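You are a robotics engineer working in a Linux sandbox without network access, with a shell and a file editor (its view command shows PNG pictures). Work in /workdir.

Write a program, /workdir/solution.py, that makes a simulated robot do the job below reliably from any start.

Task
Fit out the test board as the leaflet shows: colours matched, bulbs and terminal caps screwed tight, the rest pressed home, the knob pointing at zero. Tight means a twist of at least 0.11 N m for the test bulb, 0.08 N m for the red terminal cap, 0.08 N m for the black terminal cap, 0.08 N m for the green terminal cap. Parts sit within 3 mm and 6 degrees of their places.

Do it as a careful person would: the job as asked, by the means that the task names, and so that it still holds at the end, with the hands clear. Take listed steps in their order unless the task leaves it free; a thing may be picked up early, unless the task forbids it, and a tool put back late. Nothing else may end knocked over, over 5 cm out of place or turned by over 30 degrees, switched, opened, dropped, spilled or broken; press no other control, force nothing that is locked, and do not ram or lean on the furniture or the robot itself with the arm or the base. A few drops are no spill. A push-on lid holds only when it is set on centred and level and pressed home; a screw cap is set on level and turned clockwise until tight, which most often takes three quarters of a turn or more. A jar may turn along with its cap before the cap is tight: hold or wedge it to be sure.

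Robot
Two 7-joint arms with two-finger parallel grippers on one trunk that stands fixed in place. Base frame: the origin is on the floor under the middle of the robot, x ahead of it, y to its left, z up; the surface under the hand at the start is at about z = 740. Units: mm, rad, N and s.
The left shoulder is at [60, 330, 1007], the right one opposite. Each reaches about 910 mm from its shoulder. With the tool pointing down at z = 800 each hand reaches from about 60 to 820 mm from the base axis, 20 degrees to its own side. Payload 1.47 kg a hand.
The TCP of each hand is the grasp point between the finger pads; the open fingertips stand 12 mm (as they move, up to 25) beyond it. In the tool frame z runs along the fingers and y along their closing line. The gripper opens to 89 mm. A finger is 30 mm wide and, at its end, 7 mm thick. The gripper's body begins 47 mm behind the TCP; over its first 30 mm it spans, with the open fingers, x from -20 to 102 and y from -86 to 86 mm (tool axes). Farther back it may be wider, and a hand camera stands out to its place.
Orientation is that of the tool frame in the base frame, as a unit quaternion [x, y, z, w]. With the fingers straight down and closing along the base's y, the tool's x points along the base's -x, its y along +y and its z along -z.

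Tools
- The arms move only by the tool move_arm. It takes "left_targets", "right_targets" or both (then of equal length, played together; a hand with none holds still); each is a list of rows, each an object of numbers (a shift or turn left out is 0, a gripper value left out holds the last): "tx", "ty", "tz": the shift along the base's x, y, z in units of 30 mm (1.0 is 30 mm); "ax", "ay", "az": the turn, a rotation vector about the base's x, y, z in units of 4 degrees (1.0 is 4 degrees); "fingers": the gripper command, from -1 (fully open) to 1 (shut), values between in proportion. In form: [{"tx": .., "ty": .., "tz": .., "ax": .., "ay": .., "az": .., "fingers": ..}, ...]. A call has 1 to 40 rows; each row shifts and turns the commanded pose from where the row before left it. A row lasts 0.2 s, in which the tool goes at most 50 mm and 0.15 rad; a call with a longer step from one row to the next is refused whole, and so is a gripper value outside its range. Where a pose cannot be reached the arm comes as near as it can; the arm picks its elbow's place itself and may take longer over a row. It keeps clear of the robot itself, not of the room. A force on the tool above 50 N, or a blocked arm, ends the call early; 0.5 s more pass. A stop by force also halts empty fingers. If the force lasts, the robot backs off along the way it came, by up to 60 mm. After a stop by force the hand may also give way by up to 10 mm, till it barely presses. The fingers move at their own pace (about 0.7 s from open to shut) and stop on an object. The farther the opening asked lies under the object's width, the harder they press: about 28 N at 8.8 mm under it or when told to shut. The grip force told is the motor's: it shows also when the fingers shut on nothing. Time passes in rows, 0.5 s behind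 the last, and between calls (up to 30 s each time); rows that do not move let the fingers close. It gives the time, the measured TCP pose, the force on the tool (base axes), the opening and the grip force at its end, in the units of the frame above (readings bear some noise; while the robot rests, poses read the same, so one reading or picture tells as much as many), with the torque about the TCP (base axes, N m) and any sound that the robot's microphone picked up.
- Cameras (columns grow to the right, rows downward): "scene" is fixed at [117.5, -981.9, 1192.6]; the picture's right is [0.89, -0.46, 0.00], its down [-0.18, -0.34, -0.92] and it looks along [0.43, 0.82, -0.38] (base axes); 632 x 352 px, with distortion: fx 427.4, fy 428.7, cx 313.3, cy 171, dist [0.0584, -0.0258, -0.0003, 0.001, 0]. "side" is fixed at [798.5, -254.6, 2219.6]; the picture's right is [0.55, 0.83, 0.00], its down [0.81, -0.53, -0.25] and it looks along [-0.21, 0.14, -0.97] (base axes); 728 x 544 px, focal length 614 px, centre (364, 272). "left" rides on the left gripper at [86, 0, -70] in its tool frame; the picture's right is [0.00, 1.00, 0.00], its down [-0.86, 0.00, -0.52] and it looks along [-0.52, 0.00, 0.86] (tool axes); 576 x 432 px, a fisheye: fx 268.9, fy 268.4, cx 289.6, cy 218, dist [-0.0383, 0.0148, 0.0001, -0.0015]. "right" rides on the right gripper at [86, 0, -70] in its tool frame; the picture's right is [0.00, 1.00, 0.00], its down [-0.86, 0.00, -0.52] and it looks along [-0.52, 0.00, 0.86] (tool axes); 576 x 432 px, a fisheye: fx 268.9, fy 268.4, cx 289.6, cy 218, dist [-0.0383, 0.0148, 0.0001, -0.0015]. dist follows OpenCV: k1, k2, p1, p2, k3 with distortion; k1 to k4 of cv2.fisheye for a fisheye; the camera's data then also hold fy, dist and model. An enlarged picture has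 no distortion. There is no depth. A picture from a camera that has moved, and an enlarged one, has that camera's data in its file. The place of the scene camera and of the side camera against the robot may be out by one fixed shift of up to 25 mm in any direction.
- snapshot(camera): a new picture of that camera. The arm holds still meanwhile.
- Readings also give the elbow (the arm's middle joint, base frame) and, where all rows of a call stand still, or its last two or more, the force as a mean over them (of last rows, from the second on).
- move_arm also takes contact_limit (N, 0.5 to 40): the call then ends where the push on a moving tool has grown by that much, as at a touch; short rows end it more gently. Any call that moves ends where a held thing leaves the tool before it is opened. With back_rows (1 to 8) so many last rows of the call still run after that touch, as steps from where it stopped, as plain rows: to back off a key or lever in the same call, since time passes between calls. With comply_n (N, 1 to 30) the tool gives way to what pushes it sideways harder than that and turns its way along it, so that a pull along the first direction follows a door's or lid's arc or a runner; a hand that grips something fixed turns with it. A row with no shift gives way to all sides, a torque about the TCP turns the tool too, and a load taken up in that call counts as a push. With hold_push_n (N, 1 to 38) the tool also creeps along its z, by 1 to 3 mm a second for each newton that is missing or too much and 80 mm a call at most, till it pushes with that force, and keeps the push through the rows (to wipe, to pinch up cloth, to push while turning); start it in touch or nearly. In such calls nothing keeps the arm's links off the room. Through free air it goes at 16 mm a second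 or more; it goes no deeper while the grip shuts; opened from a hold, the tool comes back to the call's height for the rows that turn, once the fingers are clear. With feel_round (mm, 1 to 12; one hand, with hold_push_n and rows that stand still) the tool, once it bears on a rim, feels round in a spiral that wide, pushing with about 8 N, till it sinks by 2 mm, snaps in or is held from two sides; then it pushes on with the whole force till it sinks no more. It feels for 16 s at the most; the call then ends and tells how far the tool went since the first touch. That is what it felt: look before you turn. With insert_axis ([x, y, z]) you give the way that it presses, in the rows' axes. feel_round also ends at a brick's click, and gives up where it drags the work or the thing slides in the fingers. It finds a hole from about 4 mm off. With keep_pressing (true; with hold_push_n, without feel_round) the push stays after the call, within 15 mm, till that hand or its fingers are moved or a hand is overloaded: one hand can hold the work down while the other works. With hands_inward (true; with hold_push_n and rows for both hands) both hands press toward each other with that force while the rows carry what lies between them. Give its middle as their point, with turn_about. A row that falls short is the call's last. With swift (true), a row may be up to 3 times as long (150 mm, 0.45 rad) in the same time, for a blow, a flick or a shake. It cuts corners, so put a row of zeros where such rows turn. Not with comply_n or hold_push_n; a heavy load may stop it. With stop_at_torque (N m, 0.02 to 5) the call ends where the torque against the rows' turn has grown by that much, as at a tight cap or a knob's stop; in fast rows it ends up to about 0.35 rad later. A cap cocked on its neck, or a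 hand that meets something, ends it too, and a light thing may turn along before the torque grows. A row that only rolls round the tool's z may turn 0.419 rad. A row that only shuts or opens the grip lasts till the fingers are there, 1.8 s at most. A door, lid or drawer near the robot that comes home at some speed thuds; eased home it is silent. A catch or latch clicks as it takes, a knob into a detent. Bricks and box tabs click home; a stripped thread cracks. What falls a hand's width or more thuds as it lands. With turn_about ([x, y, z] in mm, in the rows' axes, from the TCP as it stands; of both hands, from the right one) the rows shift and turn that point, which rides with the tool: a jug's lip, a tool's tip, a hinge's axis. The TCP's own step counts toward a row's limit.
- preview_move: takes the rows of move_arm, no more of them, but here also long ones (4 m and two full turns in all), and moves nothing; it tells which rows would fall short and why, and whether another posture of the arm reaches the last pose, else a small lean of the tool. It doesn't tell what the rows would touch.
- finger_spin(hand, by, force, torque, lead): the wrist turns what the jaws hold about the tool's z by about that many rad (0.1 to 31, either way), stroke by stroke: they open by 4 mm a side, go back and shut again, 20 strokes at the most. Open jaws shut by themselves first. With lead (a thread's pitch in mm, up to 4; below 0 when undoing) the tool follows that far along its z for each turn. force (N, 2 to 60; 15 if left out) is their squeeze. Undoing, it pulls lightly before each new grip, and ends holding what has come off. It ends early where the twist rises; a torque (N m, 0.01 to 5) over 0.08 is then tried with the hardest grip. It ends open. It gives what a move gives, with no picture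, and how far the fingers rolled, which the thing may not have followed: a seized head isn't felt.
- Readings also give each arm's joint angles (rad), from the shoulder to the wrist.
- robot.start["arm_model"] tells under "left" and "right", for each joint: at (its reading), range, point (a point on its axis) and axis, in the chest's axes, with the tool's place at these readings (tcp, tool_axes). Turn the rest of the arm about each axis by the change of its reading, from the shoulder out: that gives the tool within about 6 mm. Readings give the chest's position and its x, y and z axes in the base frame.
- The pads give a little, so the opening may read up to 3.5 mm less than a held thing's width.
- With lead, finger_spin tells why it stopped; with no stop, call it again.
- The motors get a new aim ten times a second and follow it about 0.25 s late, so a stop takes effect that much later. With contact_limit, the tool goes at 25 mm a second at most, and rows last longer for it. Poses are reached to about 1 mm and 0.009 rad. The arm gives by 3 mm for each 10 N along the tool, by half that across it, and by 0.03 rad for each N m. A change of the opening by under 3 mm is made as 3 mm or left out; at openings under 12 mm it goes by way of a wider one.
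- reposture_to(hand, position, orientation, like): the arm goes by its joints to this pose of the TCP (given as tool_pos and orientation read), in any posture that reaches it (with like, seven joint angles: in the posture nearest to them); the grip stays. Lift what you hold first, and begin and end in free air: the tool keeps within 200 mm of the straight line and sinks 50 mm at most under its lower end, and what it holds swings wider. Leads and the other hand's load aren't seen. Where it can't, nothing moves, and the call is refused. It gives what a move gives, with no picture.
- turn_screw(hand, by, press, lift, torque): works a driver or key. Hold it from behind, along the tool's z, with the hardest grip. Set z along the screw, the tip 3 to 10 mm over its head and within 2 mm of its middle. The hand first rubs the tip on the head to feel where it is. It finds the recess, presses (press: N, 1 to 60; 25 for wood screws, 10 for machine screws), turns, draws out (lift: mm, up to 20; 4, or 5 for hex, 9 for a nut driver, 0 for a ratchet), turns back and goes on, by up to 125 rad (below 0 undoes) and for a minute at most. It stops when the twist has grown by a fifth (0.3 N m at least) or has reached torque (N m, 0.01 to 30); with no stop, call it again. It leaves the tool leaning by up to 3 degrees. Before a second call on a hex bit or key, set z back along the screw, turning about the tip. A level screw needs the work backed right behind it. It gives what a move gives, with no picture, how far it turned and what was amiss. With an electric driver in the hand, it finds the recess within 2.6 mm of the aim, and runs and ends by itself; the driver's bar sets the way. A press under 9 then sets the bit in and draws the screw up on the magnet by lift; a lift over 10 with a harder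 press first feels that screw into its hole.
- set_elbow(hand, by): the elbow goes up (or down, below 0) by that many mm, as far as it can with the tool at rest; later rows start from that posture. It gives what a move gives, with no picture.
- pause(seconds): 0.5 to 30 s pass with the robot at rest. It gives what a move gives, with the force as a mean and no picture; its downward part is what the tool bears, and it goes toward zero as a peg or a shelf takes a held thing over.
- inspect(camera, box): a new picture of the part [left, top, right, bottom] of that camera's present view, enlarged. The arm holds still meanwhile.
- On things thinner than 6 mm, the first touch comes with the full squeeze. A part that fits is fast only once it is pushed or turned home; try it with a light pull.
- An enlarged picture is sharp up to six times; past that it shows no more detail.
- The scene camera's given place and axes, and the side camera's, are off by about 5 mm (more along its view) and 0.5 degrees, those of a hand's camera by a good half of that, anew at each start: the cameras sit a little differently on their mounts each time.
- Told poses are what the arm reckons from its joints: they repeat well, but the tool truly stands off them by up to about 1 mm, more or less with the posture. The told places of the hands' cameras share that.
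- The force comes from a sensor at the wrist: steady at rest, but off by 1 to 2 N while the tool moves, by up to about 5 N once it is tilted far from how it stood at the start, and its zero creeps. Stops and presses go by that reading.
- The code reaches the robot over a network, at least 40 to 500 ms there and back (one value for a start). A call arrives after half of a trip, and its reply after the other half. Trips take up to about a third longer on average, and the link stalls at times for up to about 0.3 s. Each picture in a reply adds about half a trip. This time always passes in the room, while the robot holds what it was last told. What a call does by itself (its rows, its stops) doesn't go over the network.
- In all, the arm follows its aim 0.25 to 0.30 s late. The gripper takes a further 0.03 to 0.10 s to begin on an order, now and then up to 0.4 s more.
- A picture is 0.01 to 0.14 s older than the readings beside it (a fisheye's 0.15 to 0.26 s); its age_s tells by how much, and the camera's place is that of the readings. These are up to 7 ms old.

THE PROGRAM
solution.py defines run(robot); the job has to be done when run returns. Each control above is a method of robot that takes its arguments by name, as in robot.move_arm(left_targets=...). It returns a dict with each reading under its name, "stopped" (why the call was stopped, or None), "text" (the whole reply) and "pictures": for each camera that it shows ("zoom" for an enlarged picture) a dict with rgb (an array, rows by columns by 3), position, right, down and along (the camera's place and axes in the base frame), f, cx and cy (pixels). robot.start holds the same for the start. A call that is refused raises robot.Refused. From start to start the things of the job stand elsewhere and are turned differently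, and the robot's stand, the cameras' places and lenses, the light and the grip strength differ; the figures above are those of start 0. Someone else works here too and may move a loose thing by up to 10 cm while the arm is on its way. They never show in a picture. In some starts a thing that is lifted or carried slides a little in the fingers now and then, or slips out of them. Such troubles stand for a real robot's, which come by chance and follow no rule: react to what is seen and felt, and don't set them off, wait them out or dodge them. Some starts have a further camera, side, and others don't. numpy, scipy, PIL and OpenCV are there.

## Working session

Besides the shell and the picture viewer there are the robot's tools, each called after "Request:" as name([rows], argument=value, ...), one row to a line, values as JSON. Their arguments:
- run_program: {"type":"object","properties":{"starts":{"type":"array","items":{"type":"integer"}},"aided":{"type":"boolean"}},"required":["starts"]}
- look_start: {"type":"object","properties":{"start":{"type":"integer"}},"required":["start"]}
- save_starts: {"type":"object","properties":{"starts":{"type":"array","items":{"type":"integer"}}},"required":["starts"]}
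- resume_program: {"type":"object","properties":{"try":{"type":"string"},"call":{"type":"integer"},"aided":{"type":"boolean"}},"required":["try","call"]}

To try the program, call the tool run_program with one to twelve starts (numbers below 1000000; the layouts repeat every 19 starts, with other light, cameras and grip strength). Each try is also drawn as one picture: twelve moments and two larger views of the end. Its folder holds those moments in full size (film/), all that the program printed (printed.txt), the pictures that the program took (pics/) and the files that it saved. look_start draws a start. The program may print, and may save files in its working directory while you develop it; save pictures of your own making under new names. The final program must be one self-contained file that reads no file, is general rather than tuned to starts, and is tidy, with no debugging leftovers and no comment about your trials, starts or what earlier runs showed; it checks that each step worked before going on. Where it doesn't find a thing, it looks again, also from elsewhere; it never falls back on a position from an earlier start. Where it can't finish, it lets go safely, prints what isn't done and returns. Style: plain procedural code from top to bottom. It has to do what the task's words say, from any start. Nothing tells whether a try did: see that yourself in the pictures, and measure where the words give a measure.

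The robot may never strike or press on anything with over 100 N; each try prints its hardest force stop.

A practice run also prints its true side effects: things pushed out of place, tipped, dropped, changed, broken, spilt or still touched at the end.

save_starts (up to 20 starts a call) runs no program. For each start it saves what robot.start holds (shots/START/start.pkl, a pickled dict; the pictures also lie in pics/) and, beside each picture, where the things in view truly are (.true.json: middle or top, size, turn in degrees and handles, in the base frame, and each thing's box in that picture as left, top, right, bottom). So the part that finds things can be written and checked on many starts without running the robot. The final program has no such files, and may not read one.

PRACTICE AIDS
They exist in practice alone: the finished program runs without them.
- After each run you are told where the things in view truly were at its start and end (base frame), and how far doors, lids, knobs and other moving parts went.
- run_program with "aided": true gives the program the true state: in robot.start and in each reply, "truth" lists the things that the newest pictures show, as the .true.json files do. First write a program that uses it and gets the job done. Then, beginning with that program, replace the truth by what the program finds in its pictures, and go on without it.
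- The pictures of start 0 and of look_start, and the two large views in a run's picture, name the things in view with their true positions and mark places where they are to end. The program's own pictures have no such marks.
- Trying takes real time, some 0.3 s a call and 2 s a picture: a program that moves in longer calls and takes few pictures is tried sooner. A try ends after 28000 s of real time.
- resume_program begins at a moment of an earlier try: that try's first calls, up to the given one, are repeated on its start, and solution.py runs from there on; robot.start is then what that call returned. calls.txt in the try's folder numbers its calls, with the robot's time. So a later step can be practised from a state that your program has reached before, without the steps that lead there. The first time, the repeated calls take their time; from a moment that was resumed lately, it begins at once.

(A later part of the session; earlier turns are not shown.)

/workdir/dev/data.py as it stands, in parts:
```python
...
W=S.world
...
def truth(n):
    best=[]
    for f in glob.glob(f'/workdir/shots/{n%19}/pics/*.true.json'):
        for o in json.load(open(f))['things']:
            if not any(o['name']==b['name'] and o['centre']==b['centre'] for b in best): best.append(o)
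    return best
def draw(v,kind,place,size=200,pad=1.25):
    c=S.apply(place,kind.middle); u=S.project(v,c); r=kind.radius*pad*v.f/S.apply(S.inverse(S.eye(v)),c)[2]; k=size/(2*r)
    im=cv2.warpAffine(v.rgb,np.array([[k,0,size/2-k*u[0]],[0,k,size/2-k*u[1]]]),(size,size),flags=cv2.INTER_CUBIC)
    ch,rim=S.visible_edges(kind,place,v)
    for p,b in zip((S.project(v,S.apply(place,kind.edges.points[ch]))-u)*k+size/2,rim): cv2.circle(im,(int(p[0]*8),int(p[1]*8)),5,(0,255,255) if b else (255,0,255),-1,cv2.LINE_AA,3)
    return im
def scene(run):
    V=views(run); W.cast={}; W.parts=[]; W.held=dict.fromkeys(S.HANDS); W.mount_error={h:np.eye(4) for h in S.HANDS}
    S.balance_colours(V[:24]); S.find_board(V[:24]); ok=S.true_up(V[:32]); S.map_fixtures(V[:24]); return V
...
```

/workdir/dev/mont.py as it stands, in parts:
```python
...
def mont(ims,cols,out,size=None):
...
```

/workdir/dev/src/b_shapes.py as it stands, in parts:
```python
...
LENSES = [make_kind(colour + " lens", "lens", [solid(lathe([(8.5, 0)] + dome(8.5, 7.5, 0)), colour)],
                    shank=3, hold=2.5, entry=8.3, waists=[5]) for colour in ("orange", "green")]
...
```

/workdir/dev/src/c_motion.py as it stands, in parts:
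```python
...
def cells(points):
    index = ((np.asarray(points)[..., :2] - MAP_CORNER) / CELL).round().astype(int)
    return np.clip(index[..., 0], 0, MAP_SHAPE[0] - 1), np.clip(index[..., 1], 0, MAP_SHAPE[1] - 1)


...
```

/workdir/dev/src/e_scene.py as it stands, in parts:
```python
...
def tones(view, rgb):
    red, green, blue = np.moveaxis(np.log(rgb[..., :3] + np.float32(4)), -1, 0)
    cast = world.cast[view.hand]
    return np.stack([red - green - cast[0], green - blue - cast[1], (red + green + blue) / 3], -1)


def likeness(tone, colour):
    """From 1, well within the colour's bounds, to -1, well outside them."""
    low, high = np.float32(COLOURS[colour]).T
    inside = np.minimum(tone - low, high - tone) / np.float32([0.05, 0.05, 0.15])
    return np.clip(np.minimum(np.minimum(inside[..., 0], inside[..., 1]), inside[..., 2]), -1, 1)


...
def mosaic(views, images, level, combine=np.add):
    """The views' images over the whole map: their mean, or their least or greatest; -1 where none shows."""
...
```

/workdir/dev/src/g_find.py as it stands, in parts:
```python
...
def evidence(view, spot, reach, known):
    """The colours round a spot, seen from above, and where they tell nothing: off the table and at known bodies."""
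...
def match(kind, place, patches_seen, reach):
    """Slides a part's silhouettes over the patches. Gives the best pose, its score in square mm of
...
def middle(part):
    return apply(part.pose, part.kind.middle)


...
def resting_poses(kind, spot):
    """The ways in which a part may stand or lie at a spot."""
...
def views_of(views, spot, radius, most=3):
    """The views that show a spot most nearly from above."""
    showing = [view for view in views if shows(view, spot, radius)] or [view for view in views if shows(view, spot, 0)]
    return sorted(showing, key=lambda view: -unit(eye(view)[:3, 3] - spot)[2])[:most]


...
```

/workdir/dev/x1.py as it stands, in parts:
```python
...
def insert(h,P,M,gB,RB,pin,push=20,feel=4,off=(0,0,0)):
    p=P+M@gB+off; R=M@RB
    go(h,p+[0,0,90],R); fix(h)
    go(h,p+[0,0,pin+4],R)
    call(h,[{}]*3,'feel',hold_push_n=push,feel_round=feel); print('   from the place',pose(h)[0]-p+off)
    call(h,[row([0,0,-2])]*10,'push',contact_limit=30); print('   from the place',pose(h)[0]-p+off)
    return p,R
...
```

```bash
cd /workdir && cat dev/src/g_find.py dev/src/h_plan.py
```

```text
# ---------------------------------------------------------------- finding the loose parts

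PATCH_STEP = 1.25


def cast_onto(view, points, level):
    """Where points appear on a level plane as seen from a view's camera."""
    camera = eye(view)[:3, 3]
    rays = points - camera
    return camera[:2] + rays[:, :2] * (camera[2] - level) / np.maximum(-rays[:, 2:], 15)


def shows(view, point, radius):
    """Whether a view takes in all that lies within a radius of a point."""
    pixels = project(view, point + radius * np.array([X, Y, -X, -Y]))
    return bool(((pixels > 0) & (pixels < view.rgb.shape[1::-1])).all())


def evidence(view, spot, reach, known):
    """The colours round a spot, seen from above, and where they tell nothing: off the table and at known bodies."""
    half = int((reach + 95) / PATCH_STEP)
    corner, shape = spot[:2] - half * PATCH_STEP, (2 * half + 1,) * 2
    rgb = overhead(view, view.rgb, corner, shape, PATCH_STEP, spot[2])
    usable = paint(np.zeros(shape, np.uint8), (cast_onto(view, world.table_top, spot[2]) - corner)[:, ::-1] / PATCH_STEP, 1)
    fingers = [apply(place, body.points) for place, width in view.hands.values() for body in finger_solids(width)]
    for body in world.clutter + fingers + [apply(part.pose, part.kind.corners) for part in known]:
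        paint(usable, (cast_onto(view, body, spot[2]) - corner)[:, ::-1] / PATCH_STEP, 0)
    usable = np.float32(cv2.erode(usable, np.ones((3, 3))) * np.isfinite(rgb[..., 0]))
    tone = tones(view, np.nan_to_num(rgb))
    return SimpleNamespace(view=view, corner=corner, level=spot[2], usable=usable,
                           colour=lru_cache(None)(lambda colour: np.float32(likeness(tone, colour) * usable)))


def match(kind, place, patches_seen, reach):
    """Slides a part's silhouettes over the patches. Gives the best pose, its score in square mm of
    matching colour, that score's share of the area in view, and the share of the area that is in view."""
    count = int(reach / PATCH_STEP)
    score, layers = np.zeros((2 * count + 1,) * 2, np.float32), []
    for patch in patches_seen:
        outlines = [(cast_onto(patch.view, apply(place, body.points), patch.level) - patch.corner) / PATCH_STEP
                    for body in kind.solids]
        low = np.maximum(np.vstack(outlines).min(0).astype(int), count)
        high = np.minimum(np.vstack(outlines).max(0).astype(int) + 2, len(patch.usable) - count)
        if (high - low).min() < 2:
            continue
        masks = {body.colour: np.zeros(high - low, np.float32) for body in kind.solids}
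        for body, points in zip(kind.solids, outlines):
            paint(masks[body.colour], (points - low)[:, ::-1], 1)
        window = np.s_[low[0] - count:high[0] + count, low[1] - count:high[1] + count]
        for colour, mask in masks.items():
            colours = patch.colour(colour)[window]
            if colour != kind.colour:
                mask, colours = mask * (1 - masks[kind.colour]), np.maximum(colours, -0.3)
            score += cv2.matchTemplate(colours, mask, cv2.TM_CCORR)
            layers.append((patch.usable[window], mask))
    i, j = np.unravel_index(score.argmax(), score.shape)
    in_view = sum((usable[i:i + len(mask), j:j + mask.shape[1]] * mask).sum() for usable, mask in layers)
    return SimpleNamespace(kind=kind, pose=shift(PATCH_STEP * np.array([i - count, j - count, 0])) @ place,
                           score=score.max() * PATCH_STEP ** 2 / len(patches_seen), share=score.max() / (in_view + 1),
                           in_view=in_view / (sum(mask.sum() for _, mask in layers) + 1))


def middle(part):
    return apply(part.pose, part.kind.middle)


def laid(kind, attitude, spot, level):
    """The pose of a part in this attitude, with its middle over a spot and its lowest point at a level."""
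    lowest = apply(attitude, kind.corners)[:, 2].min()
    return shift([*(spot[:2] - apply(attitude, kind.middle)[:2]), level - lowest]) @ attitude


def resting_poses(kind, spot):
    """The ways in which a part may stand or lie at a spot."""
    at_rack = min([-cv2.pointPolygonTest(np.float32(rack[::2, :2]), spot[:2].tolist(), True) for rack in world.racks] + [99])
    levels = [0] * bool(at_rack > -25) + [RACK_HEIGHT] * bool(at_rack < 10)
    ways = []
    if kind.family in ("knob", "lens", "cap"):
        ways += [(np.eye(4), level) for level in levels]
    else:
        rolls = (0, 90) if kind.family == "capacitor" else (0,)
        ways += [(turn(Z, yaw) @ turn(Y, kind.lying) @ turn(Z, roll), level)
                 for yaw, roll, level in product(range(0, 360, 15), rolls, levels)]
        if at_rack < 15:
            yaws = (0,) if kind.family in ("bulb", "capacitor") else range(0, 180, 15)
            ways += [(turn(Z, yaw), 4.5 if kind is BULB else RACK_HEIGHT + kind.bottom) for yaw in yaws]
    return [laid(kind, attitude, spot, world.table + level) for attitude, level in ways]


def level_axes(part):
    """Axes through a part's middle: z up, x along the part if it lies."""
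    return frame(part.pose[:3, 2] if abs(part.pose[2, 2]) < 0.9 else part.pose[:3, 0], Z, middle(part))


def settle(part, views, leaning=True):
    """Fits a part's pose to the views: as it rests, or leaning on something if that fits clearly better."""
    sights = [(view, np.eye(4)) for view in views]
    fit_pose = best_roll if part.kind.family == "capacitor" else refine
    flat = fit_pose(part.kind, part.pose, sights, level_axes(part), (2, 2, 0.3, 0.5, 0.5, 6))
    part.pose, part.fit = flat
    if leaning and len(views) > 1 and abs(part.pose[2, 2]) < 0.9:
        tilted = fit_pose(part.kind, part.pose, sights, level_axes(part), (2, 2, 4, 6, 10, 4))
        log("    settle", part.kind.name, flat[1], tilted[1], apart(flat[0], tilted[0]))  #DBG
        if tilted[1] > flat[1] + 0.08:
            part.pose, part.fit = tilted


def views_of(views, spot, radius, most=3):
    """The views that show a spot most nearly from above."""
    showing = [view for view in views if shows(view, spot, radius)] or [view for view in views if shows(view, spot, 0)]
    return sorted(showing, key=lambda view: -unit(eye(view)[:3, 3] - spot)[2])[:most]


def best_match(kinds, views, spot, reach, known):
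    """The kind and pose that explain the most colour round a spot, or None."""
    patches_seen = [evidence(view, spot, reach, known) for view in views]
    if not patches_seen or not kinds:
        return None
    found = [match(kind, place, patches_seen, reach) for kind in kinds for place in resting_poses(kind, spot)]
    found = [match(f.kind, f.pose, patches_seen, 5) for f in sorted(found, key=lambda f: -f.score)[:12]]
    found = [f for f in found if f.share > 0.35 and f.in_view > 0.35 and f.score > 90
             and all(np.linalg.norm(middle(f) - middle(part)) > 15 for part in known)]
    return max(found, key=lambda f: f.score, default=None)


def detect(views, kinds, known):
    """The parts of these kinds, each kind as often as it is listed, that the views show besides the known ones."""
    open_table = footprint(world.table_top) & (world.fixtures < world.table + RACK_HEIGHT + 1)
    found = []
    for colour in sorted({kind.colour for kind in kinds}):
        candidates = [kind for kind in KINDS if kind.colour == colour and any(kind is k for k in kinds)]
        images = [likeness(tones(view, view.rgb), colour) for view in views]
        mask = np.any([mosaic(views, images, world.table + level) > 0.2 for level in (10, 30, 55)], axis=0)
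        for patch in patches(opened(mask & open_table, 4), 90):
            tiles = np.maximum(np.ceil(np.ptp(patch, axis=0) / 80), 1)
            tile_of = np.minimum((patch - patch.min(0)) // (np.ptp(patch, axis=0) / tiles + 0.01), tiles - 1) @ [100, 1]
            for tile in np.unique(tile_of):
                points = patch[tile_of == tile]
                spot = np.r_[(points.min(0) + points.max(0)) / 2, world.table + 12]
                for _ in range(3):
                    part = best_match(candidates, views_of(views, spot, 30), spot, np.ptp(points, axis=0).max() / 2 + 4, known + found)
                    if part is None:
                        break
                    settle(part, views_of(views, middle(part), part.kind.radius))
                    log("  found", part.kind.name, middle(part), "axis", part.pose[:3, 2], "score", float(part.score), float(part.share), float(part.in_view), "fit", part.fit)  #DBG
                    if part.fit < 0.45:
                        break
                    found.append(part)
    chosen = []
    for part in sorted(found, key=lambda part: -part.fit * part.share):
        if sum(p.kind is part.kind for p in chosen) < sum(k is part.kind for k in kinds):
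            chosen.append(SimpleNamespace(kind=part.kind, pose=part.pose, fit=part.fit, grip={}, done=False, setbacks=0))
    return chosen


# ---------------------------------------------------------------- choosing grasps and places
# A grasp's use is "axial" (from the top, ready to set the part in), "side" (by the shank, camera toward the
# pins, ready to pass it on) or "carry" (anyhow, only to lay it elsewhere). A grip is a part's pose in the tool frame.

STANDOFF = 65.0
SIDEWAYS = frame(-Z, -X)
FROM_ABOVE = frame(X, -Z)
LENGTHWISE = frame(Y, -X)
FINGER_ROOM = ((18, 4, 0), (12, 2, 3), (14, 0, 6), (7, 2, 9), (5, 0, 16))  # spare opening, margin, cost


def gripped(kind, tips):
    """The grip and the opening when the middle of the fingertips has this pose in the part's frame."""
    x, y, z = apply(inverse(tips), kind.points).T
    y = y[(np.abs(x) < 15) & (z < 0) & (z > -40)]
    if len(y) < 3:
        raise Setback("too little of the " + kind.name + " is left to take hold of")
    return inverse(tips @ shift([0, (y.max() + y.min()) / 2, -tip(np.ptp(y))])), np.ptp(y)


def facing(kind, place, direction):
    """The roll about a part's axis, as far as its shape is the same, that turns its x toward a direction."""
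    x, y, _ = direction @ place[:3, :3]
    degrees = np.degrees(np.arctan2(y, x))
    return turn(Z, degrees if kind.round else 180 * round(degrees / 180))


def squared(part):
    """A part's pose with x up if it lies, and ahead if it stands."""
    return part.pose @ facing(part.kind, part.pose, Z if abs(part.pose[2, 2]) < 0.9 else X)


def attitudes(kind, use):
    """Orientations of the tool in a part's frame, each with a cost."""
    rolls = [turn(Z, roll) for roll in range(0, 360, 12 if kind.round else 180 if use == "side" else 90)]
    if use == "axial":
        return [(0, roll @ FROM_ABOVE) for roll in rolls]
    if use == "side":
        return [(6 + abs(pitch) / 2, roll @ SIDEWAYS @ turn(Y, pitch)) for roll in rolls for pitch in (0, -10, 10)]
    return ([(0, roll @ SIDEWAYS @ turn(Y, pitch)) for roll in rolls for pitch in range(0, 360, 12)]
            + [(20 if kind is BULB else 8, turn(Z, roll) @ LENGTHWISE @ turn(Z, flip))
               for roll in range(0, 360, 12) for flip in (0, 180) if kind.family != "lens"])


def footholds(kind, use, attitude):
    """Poses of the fingertips in a part's frame, each with a cost, the cheapest first."""
    if use == "axial":
        return [(rise, shift((kind.hold + rise) * Z) @ attitude) for rise in (0, 2.5, 5)]
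    heights = [kind.shank - 15] if use == "side" else kind.waists
    spots = product(enumerate(heights), (0,) if use == "side" else (0, -7, 7, -11.5, 11.5), (9, 6.5, 4.4, 3))
    return sorted(((2 * k + abs(across) / 3 + 12 / depth, shift(height * Z) @ attitude @ shift([across, 0, depth]))
                   for (k, height), across, depth in spots), key=lambda foothold: foothold[0])


def finger_room(place, width):
    """The cost and the opening with which the fingers can come to a pose and shut there, or None."""
    shut = apply(place, pad_points(round(width))) - 1.2 * Z
    if free(shut, 0):
        for spare, margin, cost in FINGER_ROOM:
            if free(shut, margin) and free(apply(place, hand_points(round(width + spare))) - 1.2 * Z, margin):
                return cost, min(width + spare, OPEN)
    return None


def effort(hand, place, before):
    """How hard it is for an arm to work at a pose, coming from the one before it; None if it cannot."""
    q = posture(hand, place)
    if q is None or posture(hand, before, q) is None or not fits(hand, place, q, PALM_POINTS, 4):
        return None
    return 4 * strain(q) + 2 * max(1.3 - q[3], 0) + 0.2 * abs(q[6])


def grasps(hand, part, use):
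    """Yields the grasps of one use with which a hand can take a part, the more upright ones first."""
    own, options = squared(part), []
    for cost, attitude in attitudes(part.kind, use):
        _, closing, along = (own @ attitude)[2, :3]
        tilt, skew = np.degrees(np.arccos(np.clip(-along, -1, 1))), np.degrees(np.arcsin(min(abs(closing), 1)))
        if tilt < 62 and skew < 36:
            options.append((cost + tilt / 4 + skew / 3, attitude))
    for cost, attitude in sorted(options, key=lambda option: option[0]):
        if posture(hand, pose((own @ attitude)[:3, :3], middle(part)) @ shift(-25 * Z)) is None:
            continue
        best = None
        for extra, tips in footholds(part.kind, use, attitude):
            if (best is None or cost + extra < best.cost) and apply(own @ tips, [15 * X, -15 * X])[:, 2].min() > world.table + 1.2:
                grip, width = gripped(part.kind, tips)
                room = finger_room(own @ inverse(grip), width)
                if room is not None and (best is None or cost + extra + room[0] < best.cost):
                    best = SimpleNamespace(part=part, hand=hand, use=use, tool=inverse(grip), width=width,
                                           gap=room[1], cost=cost + extra + room[0])
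        if best is not None:
            place = own @ best.tool
            work = effort(hand, place, place @ shift(-STANDOFF * Z))
            if work is not None:
                best.cost += work
                yield best


def grip_of(grasp):
    return inverse(squared(grasp.part) @ grasp.tool) @ grasp.part.pose


def next_seat(kind):
    return world.board @ next(seat for step_kind, seat in world.steps if step_kind is kind)


def seating(kind, hand, grip, width):
    """The cost and the part's pose for the easiest way to bring a part so gripped to its seat, or None."""
    options = []
    for roll in range(0, 360, {"knob": 360, "bulb": 30, "lens": 30, "cap": 30}.get(kind.family, 180)):
        seat = next_seat(kind) @ turn(Z, roll)
        place = seat @ inverse(grip)
        room, work = finger_room(place, width), effort(hand, place, shift(50 * Z) @ place)
        if room is not None and work is not None:
            options.append((room[0] + work, seat))
    return min(options, key=lambda option: option[0], default=None)


def setting_hands(kind):
    """The hands that can set a part in once it has been passed to them, with the cost."""
    grip, width = gripped(kind, shift((kind.shank + 2.5) * Z) @ FROM_ABOVE)
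    ways = {hand: seating(kind, hand, grip, width) for hand in HANDS}
    return {hand: way[0] for hand, way in ways.items() if way is not None}


def direct_grasp(part, setters):
    """The best grasp that brings a part to its seat without laying it down again, or None."""
    options = []
    for hand, cost in setters.items():
        options += [(cost + grasp.cost, grasp) for grasp in islice(grasps(OTHER[hand], part, "side"), 3)]
        for grasp in islice(grasps(hand, part, "axial"), 30):
            way = seating(part.kind, hand, grip_of(grasp), grasp.width)
            if way is not None:
                options.append((way[0] + grasp.cost, grasp))
    return min(options, key=lambda option: option[0], default=(0, None))[1]


def clearings(kind, near):
    """Bare spots on the table, the roomy ones that both arms reach first."""
    bare = (world.heights[0] < world.table + 0.5) & footprint(world.table_top)
    room = CELL * cv2.distanceTransform(np.uint8(bare), cv2.DIST_L2, 5)[::7, ::7].ravel()
    spots = MAP_CORNER + CELL * np.indices(MAP_SHAPE)[:, ::7, ::7].reshape(2, -1).T
    reach = np.max([np.linalg.norm(spots - SHOULDER[hand][:2], axis=1) for hand in HANDS], axis=0)
    edge = spots[:, 0] - world.table_top[:, 0].min()
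    cost = (np.maximum(kind.radius + 25 - room, 0) + np.maximum(reach - 620, 0) / 4 + np.maximum(65 - edge, 0) / 2
            + np.linalg.norm(spots - near[:2], axis=1) / 100)
    chosen = []
    for k in np.argsort(cost + 1000 * (room < 0.6 * kind.radius + 12))[:600]:
        if all(np.linalg.norm(spots[k] - spot) > 25 for spot in chosen):
            chosen.append(spots[k])
    return chosen[:40]


def better_place(kind, hand, grip, width, near):
    """A pose on the bare table where a hand can lay a part so gripped and from where it can go to its seat."""
    setters, best = setting_hands(kind), None
    toward_wrist = facing(kind, grip, -Z)
    ways = [turn(Y, kind.lying) @ turn(Z, 180) @ inverse(toward_wrist)] + [np.eye(4)] * bool(kind.small)
    for count, spot in enumerate(clearings(kind, near)):
        if best is not None and best[0] < 12 + 2 * count:
            break
        for attitude, yaw in product(ways, range(0, 360, 30)):
            rest_pose = laid(kind, turn(Z, yaw) @ attitude, spot, world.table)
            place = rest_pose @ inverse(grip)
            if place[2, 2] > -0.4 or not free(apply(rest_pose, kind.points[::3]) + 0.5 * Z, 8):
                continue
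            room = finger_room(shift(0.5 * Z) @ place, width)
            work = None if room is None else effort(hand, place, shift(45 * Z) @ place)
            onward = None if work is None else direct_grasp(SimpleNamespace(kind=kind, pose=rest_pose), setters)
            if onward is not None and (best is None or count + room[0] + work + onward.cost < best[0]):
                best = count + room[0] + work + onward.cost, rest_pose
    return None if best is None else best[1]


def carrying_grasp(part):
    """The best grasp with which a part can be moved to a better place, or None."""
    options = [grasp for hand in HANDS for grasp in islice(grasps(hand, part, "carry"), 12)]
    for grasp in sorted(options, key=lambda grasp: grasp.cost)[:8]:
        if better_place(part.kind, grasp.hand, grip_of(grasp), grasp.width, middle(part)) is not None:
            return grasp
    return None


def loose_parts(kind=None):
    return [part for part in world.parts if part.pose is not None and not part.done and (kind is None or part.kind is kind)]


def choose_grasp(kind):
    """The grasp with which to go on: of a part of this kind if at all possible, else of one that is in its way."""
    wanted = sorted(loose_parts(kind), key=lambda part: part.setbacks)
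    redraw(wanted)
    setters = setting_hands(kind)
    for find in (lambda part: direct_grasp(part, setters), carrying_grasp):
        options = []
        for part in wanted:
            redraw([part])
            options.append(find(part))
        options = [grasp for grasp in options if grasp is not None]
        if options:
            return min(options, key=lambda grasp: grasp.cost + 5 * grasp.part.setbacks)
    for part, neighbour in product(wanted, loose_parts()):
        if neighbour is not part and np.linalg.norm(middle(part) - middle(neighbour)) < 130:
            redraw([part, neighbour])
            if direct_grasp(part, setters) or carrying_grasp(part):
                redraw([neighbour])
                grasp = carrying_grasp(neighbour)
                if grasp is not None:
                    return grasp
    return None
```

```bash
cd /workdir && cat dev/dbg.py dev/data.py dev/evaldet.py dev/topview.py dev/build.py dev/e1.py dev/fake.py dev/mont.py
```

```text
import pickle, traceback, time, os
np.set_printoptions(precision=2, suppress=True, linewidth=200)
DBG = SimpleNamespace(file=None, views=[], calls=0, events=[])


def log(*words):
    if DBG.file is None:
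        DBG.file = open("log.txt" if os.path.basename(os.getcwd()) != "workdir" else "/tmp/log.txt", "w", buffering=1)
    t = getattr(world, "readings", {}).get("time", 0)
    print(f"[{DBG.calls} {t:.0f}]", *[f"{w:.2f}" if isinstance(w, float) else w for w in words], file=DBG.file)


def record(name, arguments, reply):
    DBG.calls += 1
    extra = " | ".join(l for l in reply["text"].split("\n") if not l.startswith(("left_", "right_", "chest", "time", "left joints", "right joints")))
    if name != "inspect" and (extra.strip() or name not in ("move_arm", "reposture_to") or len(arguments) > 1 and name == "move_arm"):
        hand = arguments.get("hand") or ("left" if "left_targets" in arguments else "right")
        log("   >", name, hand, {k: v for k, v in arguments.items() if "targets" not in k and k not in ("hand", "like", "position", "orientation", "insert_axis")}, tool(hand)[:3, 3], "F", reply.get(hand + "_ft_force"),
            "w", opening(hand), extra.replace("; the commanded pose now lies on the row's line, as far along as the tool got", "")[:260])


def record_view(view):
    view.call = DBG.calls
    view.number = len(DBG.views)
    DBG.views.append(SimpleNamespace(**{k: v for k, v in vars(view).items() if k != "rgb"}))


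def event(name, **data):
    with open("events.pkl" if os.path.basename(os.getcwd()) != "workdir" else "/tmp/events.pkl", "ab") as f:
        pickle.dump(dict(name=name, call=DBG.calls, **data), f)


job = run


def run(robot):
    try:
        job(robot)
    except Exception:
        log(traceback.format_exc())
        print(traceback.format_exc()[-600:])
    pickle.dump(dict(views=DBG.views, mount=world.mount, mount_error=world.mount_error), open("views.pkl", "wb"))
    print("cpu", round(time.process_time()))
import sys,pickle,glob,json,cv2,numpy as np
sys.path.insert(0,'/workdir'); sys.path.insert(0,'/workdir/dev')
import solution as S
from mont import mont
W=S.world
def load(run):
    d=pickle.load(open(run+'/views.pkl','rb')); W.mount=d['mount']; W.mount_error={h:m.copy() for h,m in d['mount_error'].items()}; W.table=740.
    for k,v in enumerate(d['views']): v.number=k
    return d['views']
def pix(run,v):
    v.rgb=cv2.imread(sorted(glob.glob(run+'/pics/*_zoom.png'),key=lambda f:int(f.split('/')[-1].split('_')[0]))[v.number])[:,:,::-1].copy(); return v
def views(run): return [pix(run,v) for v in load(run)]
def truth(n):
    best=[]
    for f in glob.glob(f'/workdir/shots/{n%19}/pics/*.true.json'):
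        for o in json.load(open(f))['things']:
            if not any(o['name']==b['name'] and o['centre']==b['centre'] for b in best): best.append(o)
    return best
def draw(v,kind,place,size=200,pad=1.25):
    c=S.apply(place,kind.middle); u=S.project(v,c); r=kind.radius*pad*v.f/S.apply(S.inverse(S.eye(v)),c)[2]; k=size/(2*r)
    im=cv2.warpAffine(v.rgb,np.array([[k,0,size/2-k*u[0]],[0,k,size/2-k*u[1]]]),(size,size),flags=cv2.INTER_CUBIC)
    ch,rim=S.visible_edges(kind,place,v)
    for p,b in zip((S.project(v,S.apply(place,kind.edges.points[ch]))-u)*k+size/2,rim): cv2.circle(im,(int(p[0]*8),int(p[1]*8)),5,(0,255,255) if b else (255,0,255),-1,cv2.LINE_AA,3)
    return im
def scene(run):
    V=views(run); W.cast={}; W.parts=[]; W.held=dict.fromkeys(S.HANDS); W.mount_error={h:np.eye(4) for h in S.HANDS}
    S.balance_colours(V[:24]); S.find_board(V[:24]); ok=S.true_up(V[:32]); S.map_fixtures(V[:24]); return V
def compare(parts,n):
    out=[]
    for o in truth(n):
        name={'test bulb':'bulb','fuse carrier':'fuse','shorting link':'link','regulator knob':'knob'}.get(o['name'],o['name'])
        d=[S.middle(p)-o['centre'] for p in parts if p.kind.name==name]
        d=min(d,key=np.linalg.norm) if d else np.ones(3)*99
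        out.append((name,d))
    return out
import sys; sys.path.insert(0,'/workdir/dev')
from data import *
import time,re
for run in sys.argv[1:]:
    n=int(run.split('start')[-1])
    V=scene(run)[:24]; t=time.time()
    P=S.detect(V,[k for k,_ in S.STEPS],[])
    c=compare(P,n); e=np.array([d for _,d in c])
    print(n,len(P),round(time.time()-t),'median',np.median(e,0).round(1),'bad',[(a,b.round(1).tolist()) for a,b in c if np.abs(b).max()>2],'minfit',[(p.kind.name,round(p.fit,2)) for p in P if p.fit<.7],flush=True)
    pickle.dump(dict(parts=[(p.kind.name,p.pose) for p in P],world={k:getattr(W,k) for k in('board','table','fixtures','racks','clutter','table_top','cast','mount','mount_error')}),open(f'/workdir/dev/scene{n%19}.pkl','wb'))
    mont([draw(S.views_of(V,S.middle(p),p.kind.radius,1)[0],p.kind,p.pose,110) for p in sorted(P,key=lambda p:[k.name for k in S.KINDS].index(p.kind.name))],18,f'/workdir/pics/det{n%19}.png')
import sys; sys.path.insert(0,'/workdir/dev')
from data import *
RUN={n:(f'runs/013_start{n}' if n in(4,8) or n>9 else f'runs/012_start{n}') for n in range(19)}
def load_scene(n):
    d=pickle.load(open(f'/workdir/dev/scene{n}.pkl','rb'))
    for k,v in d['world'].items(): setattr(W,k,v)
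    K={k.name:k for k in S.KINDS}
    W.parts=[S.SimpleNamespace(kind=K[a],pose=p,grip={},done=False,setbacks=0) for a,p in d['parts']]; W.held=dict.fromkeys(S.HANDS); W.steps=list(S.STEPS); S.redraw()
def top(n,step=1.3):
    V=views(RUN[n])[:24]; load_scene(n); corner=np.array([190.,-680]); shape=(int(760/step),int(1360/step))
    best=np.full(shape,1e9); im=np.zeros(shape+(3,),np.uint8); g=np.moveaxis(np.indices(shape),0,-1)*step+corner
    for v in V:
        a=S.overhead(v,v.rgb,corner,shape,step,748); d=np.linalg.norm(g-S.eye(v)[:2,3],axis=-1); d[~np.isfinite(a[...,0])]=1e9
        m=d<best; im[m]=a[m]; best[m]=d[m]
    for p in W.parts:
        c=(S.middle(p)[:2]-corner)/step; cv2.circle(im,(int(c[1]),int(c[0])),int(p.kind.radius/step+3),(0,255,255),1)
    return im[::-1,::-1]
if __name__=='__main__':
    mont([top(int(n)) for n in sys.argv[1:]],2,'/workdir/pics/a.png')
import sys,glob,re
final='final' in sys.argv
s=''.join(open(f).read() for f in sorted(glob.glob('/workdir/dev/src/*.py')))
if final: s=''.join(l for l in s.splitlines(True) if '#DBG' not in l)
else:
    for a in sys.argv[1:]: s+='\n\n'+open(a).read()
    s+=open('/workdir/dev/dbg.py').read()
open('/workdir/solution.py','w').write(s)
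compile(s,'solution.py','exec'); print(len(s.splitlines()),'lines')
def run(robot):
    begin(robot)
    log('views', len(get_bearings()))
"""kinematic stand-in robot for dry runs"""
import pickle,numpy as np,sys
sys.path.insert(0,'/workdir')
import solution as S
from scipy.spatial.transform import Rotation
class Fake:
    class Refused(Exception): pass
    def __init__(s,n):
        s.start=pickle.load(open(f'/workdir/shots/{n}/start.pkl','rb')); s.r={k:v for k,v in s.start.items() if k!='pictures'}; s.r['text']=''; s.r['stopped']=None; s.n=0
    def pose(s,h): return S.pose(Rotation.from_quat(s.r[h+'_orientation']).as_matrix(),s.r[h+'_tool_pos'])
    def put(s,h,T):
        q=S.posture(h,T,np.array(s.r[h+'_joint angles']))
        if q is None: print('fake: unreachable',h,T[:3,3]); return
        s.r[h+'_tool_pos']=T[:3,3].copy(); s.r[h+'_orientation']=Rotation.from_matrix(T[:3,:3]).as_quat(); s.r[h+'_joint angles']=q
    def move_arm(s,**k):
        s.r=dict(s.r); s.n+=1
        for h in S.HANDS:
            for row in k.get(h+'_targets',[]):
                d=np.array([row.get(a,0) for a in('tx','ty','tz')])*30; w=np.radians([4*row.get(a,0) for a in('ax','ay','az')])
                assert np.linalg.norm(d)<=50 and np.linalg.norm(w)<=.15,(d,w)
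                T=s.pose(h)
                if d.any() or w.any(): s.put(h,S.pose(Rotation.from_rotvec(w).as_matrix()@T[:3,:3],T[:3,3]+d))
                if 'fingers' in row: s.r[h+'_width']=(1-row['fingers'])*44.5
                s.r['time']+=.2
        s.r['time']+=.8
        return s.r
    def reposture_to(s,hand,position,orientation,like):
        s.r=dict(s.r); s.n+=1; s.r[hand+'_tool_pos']=np.array(position); s.r[hand+'_orientation']=np.array(orientation); s.r[hand+'_joint angles']=np.array(like); s.r['time']+=3.5
        return s.r
    def set_elbow(s,hand,by): s.r=dict(s.r); s.put(hand,s.pose(hand)); return s.r
    def inspect(s,camera,box):
        c=s.pose(camera)@S.world.mount[camera]
        if s.verbose: print(camera,box,c[:3,3].round(),s.pose(camera)[:3,2].round(2),round(s.r['time']))
        return dict(s.r,pictures={'zoom':dict(rgb=None,f=500,cx=288,cy=288,position=c[:3,3],right=c[:3,0],along=c[:3,2])})
    verbose=True
if __name__=='__main__':
    S.run(Fake(int(sys.argv[1]))); print(open('/tmp/log.txt').read())
import sys,pickle,cv2,numpy as np,glob,os
def last(): return sorted(glob.glob('/workdir/runs/*'))[-1]
def mont(ims,cols,out,size=None):
    ims=[np.ascontiguousarray(i) for i in ims]
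    if size: ims=[cv2.resize(i,(size,int(size*i.shape[0]/i.shape[1])),interpolation=cv2.INTER_AREA) for i in ims]
    h=max(i.shape[0] for i in ims); w=max(i.shape[1] for i in ims)
    rows=(len(ims)+cols-1)//cols
    M=np.zeros((h*rows,w*cols,3),np.uint8)
    for k,i in enumerate(ims): M[k//cols*h:k//cols*h+i.shape[0],k%cols*w:k%cols*w+i.shape[1]]=i if i.ndim==3 else i[...,None]
    cv2.imwrite(out,M[:,:,::-1])
```

```bash
cd /workdir && export OMP_NUM_THREADS=1 && python3 dev/build.py dev/e1.py && python3 dev/evaldet.py runs/012_start3 && grep found /tmp/log.txt | cut -c1-170; python3 - <<'E'
import sys; sys.path.insert(0,'/workdir/dev')
from data import *
for o in truth(3):
    if 'lens' in o['name'] or 'cap' in o['name']: print(o['name'],o['centre'])
E
```

```text
1448 lines
3 16 18 median [ 0.3 -0.2  0. ] bad [('orange lens', [99.0, 99.0, 99.0])] minfit []
[0 0]   found black capacitor [460.85 410.29 752.27] axis [-0.12  0.99 -0.  ] score 911.52 0.63 1.00 fit 1.07
[0 0]   found knob [ 504.31 -447.19  749.1 ] axis [-0.  0.  1.] score 670.61 0.64 1.00 fit 0.99
[0 0]   found link [578.7  338.82 745.64] axis [ 0.37 -0.93 -0.  ] score 630.04 0.73 1.00 fit 0.81
[0 0]   found link [333.74 145.48 745.66] axis [ 0.89  0.45 -0.  ] score 601.79 0.66 1.00 fit 0.85
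[0 0]   found link [746.05 178.59 745.69] axis [ 0.46 -0.89 -0.  ] score 615.11 0.72 1.00 fit 0.93
[0 0]   found link [371.32 384.6  745.62] axis [ 0.93  0.36 -0.  ] score 565.97 0.63 1.00 fit 0.86
[0 0]   found black terminal cap [ 568.12 -325.89  748.73] axis [-0. -0.  1.] score 196.29 0.51 1.00 fit 1.03
[0 0]   found blue capacitor [463.36 106.57 754.7 ] axis [ 1.    0.02 -0.  ] score 1245.11 0.63 1.00 fit 1.25
[0 0]   found green lens [ 335.85 -582.27  747.85] axis [-0.   -0.01  1.  ] score 284.93 0.97 1.00 fit 1.04
[0 0]   found green lens [ 376.68 -333.5   748.25] axis [-0. -0.  1.] score 232.56 0.76 1.00 fit 1.65
[0 0]   found red capacitor [320.58 256.38 756.07] axis [ 0.89  0.45 -0.  ] score 1690.03 0.80 0.95 fit 1.25
[0 0]   found red terminal cap [ 347.62 -285.23  749.04] axis [ 0. -0.  1.] score 356.21 0.84 1.00 fit 1.23
[0 0]   found bulb [729.5  315.56 759.37] axis [ 0.96 -0.19  0.19] score 2302.50 0.82 1.00 fit 0.88
[0 0]   found bulb [609.86 185.02 782.03] axis [0. 0. 1.] score 2072.66 0.91 0.96 fit 1.44
[0 0]   found fuse [ 593.41 -574.92  751.87] axis [ 0.04 -0.95 -0.31] score 1194.29 0.68 1.00 fit 0.85
[0 0]   found fuse [ 427.8  -463.97  751.88] axis [-0.5   0.81 -0.31] score 1312.08 0.77 1.00 fit 0.87
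[0 0]   found yellow capacitor [326.85  49.68 753.44] axis [-0.8  0.6  0. ] score 1239.39 0.74 0.98 fit 1.22
black capacitor [461.0, 410.0, 752.0]
yellow capacitor [327.0, 50.0, 753.0]
blue capacitor [463.0, 107.0, 755.0]
red capacitor [321.0, 257.0, 756.0]
orange lens [380.0, -372.0, 748.0]
green lens [376.0, -334.0, 748.0]
red terminal cap [347.0, -285.0, 749.0]
```

```bash
cd /workdir && export OMP_NUM_THREADS=1 && cat > /tmp/t.py <<'E'
import sys; sys.path.insert(0,'/workdir/dev')
from data import *
V=scene('runs/012_start3')[:24]
spot=np.array([380,-372,752.])
vs=S.views_of(V,spot,30)
print(len(vs))
k=S.LENSES[0]
images=[S.likeness(S.tones(v,v.rgb),'orange') for v in V]
m=S.mosaic(V,images,750)
i,j=S.cells(spot); print(m[i-6:i+7,j-6:j+7].round(1))
print(W.fixtures[i-6:i+7,j-6:j+7].max())
ps=[S.evidence(v,spot,10,[]) for v in vs]
for p in S.resting_poses(k,spot):
    f=S.match(k,p,ps,10); print(f.score,f.share,f.in_view,S.middle(f))
mont([draw(v,k,f.pose,200,3) for v in vs],3,'pics/a.png')
E
python3 /tmp/t.py
```

```text
3
[[-1.  -1.  -1.  -1.  -1.  -1.  -1.  -1.  -1.  -1.  -1.  -1.  -1. ]
 [-1.  -1.  -1.  -1.  -1.  -1.  -1.  -1.  -1.  -1.  -0.9 -1.  -1. ]
 [-1.  -0.9 -0.5 -0.4  0.4  0.8  0.9  0.8  0.5 -0.2 -0.2 -0.6 -0.6]
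 [-0.8 -0.5 -0.5  0.6  1.   1.   1.   1.   1.   0.9 -0.2 -0.2 -0.6]
 [-0.5 -0.5  0.1  1.   1.   1.   1.   0.9  1.   1.   0.7 -0.2 -0.4]
 [-0.5 -0.5  0.8  1.   0.4 -0.4 -0.5 -0.9 -0.1  1.   0.9 -0.3 -0.5]
 [-0.5 -0.5  1.   1.   0.  -0.4 -0.2 -0.6  0.1  1.   1.  -0.1 -0.8]
 [-0.6 -0.6  0.8  1.   1.   1.   1.   1.   1.   1.   1.  -0.2 -0.9]
 [-1.  -0.6  0.   1.   1.   1.   1.   1.   1.   1.   0.9 -0.5 -0.9]
 [-1.  -1.  -0.5  0.8  1.   1.   1.   1.   1.   1.  -0.3 -0.6 -0.9]
 [-1.  -1.  -0.9 -0.6  0.3  1.   1.   1.   0.7 -0.1 -0.6 -0.6 -1. ]
 [-1.  -1.  -1.  -0.6 -0.6 -0.5 -0.2 -0.2 -0.2 -0.4 -0.6 -1.  -1. ]
 [-1.  -1.  -1.  -1.  -0.8 -0.6 -0.6 -0.5 -0.6 -0.8 -1.  -1.  -1. ]]
739.6864
210.05505 0.688235 0.9982935 [ 380.   -372.    747.66]
```

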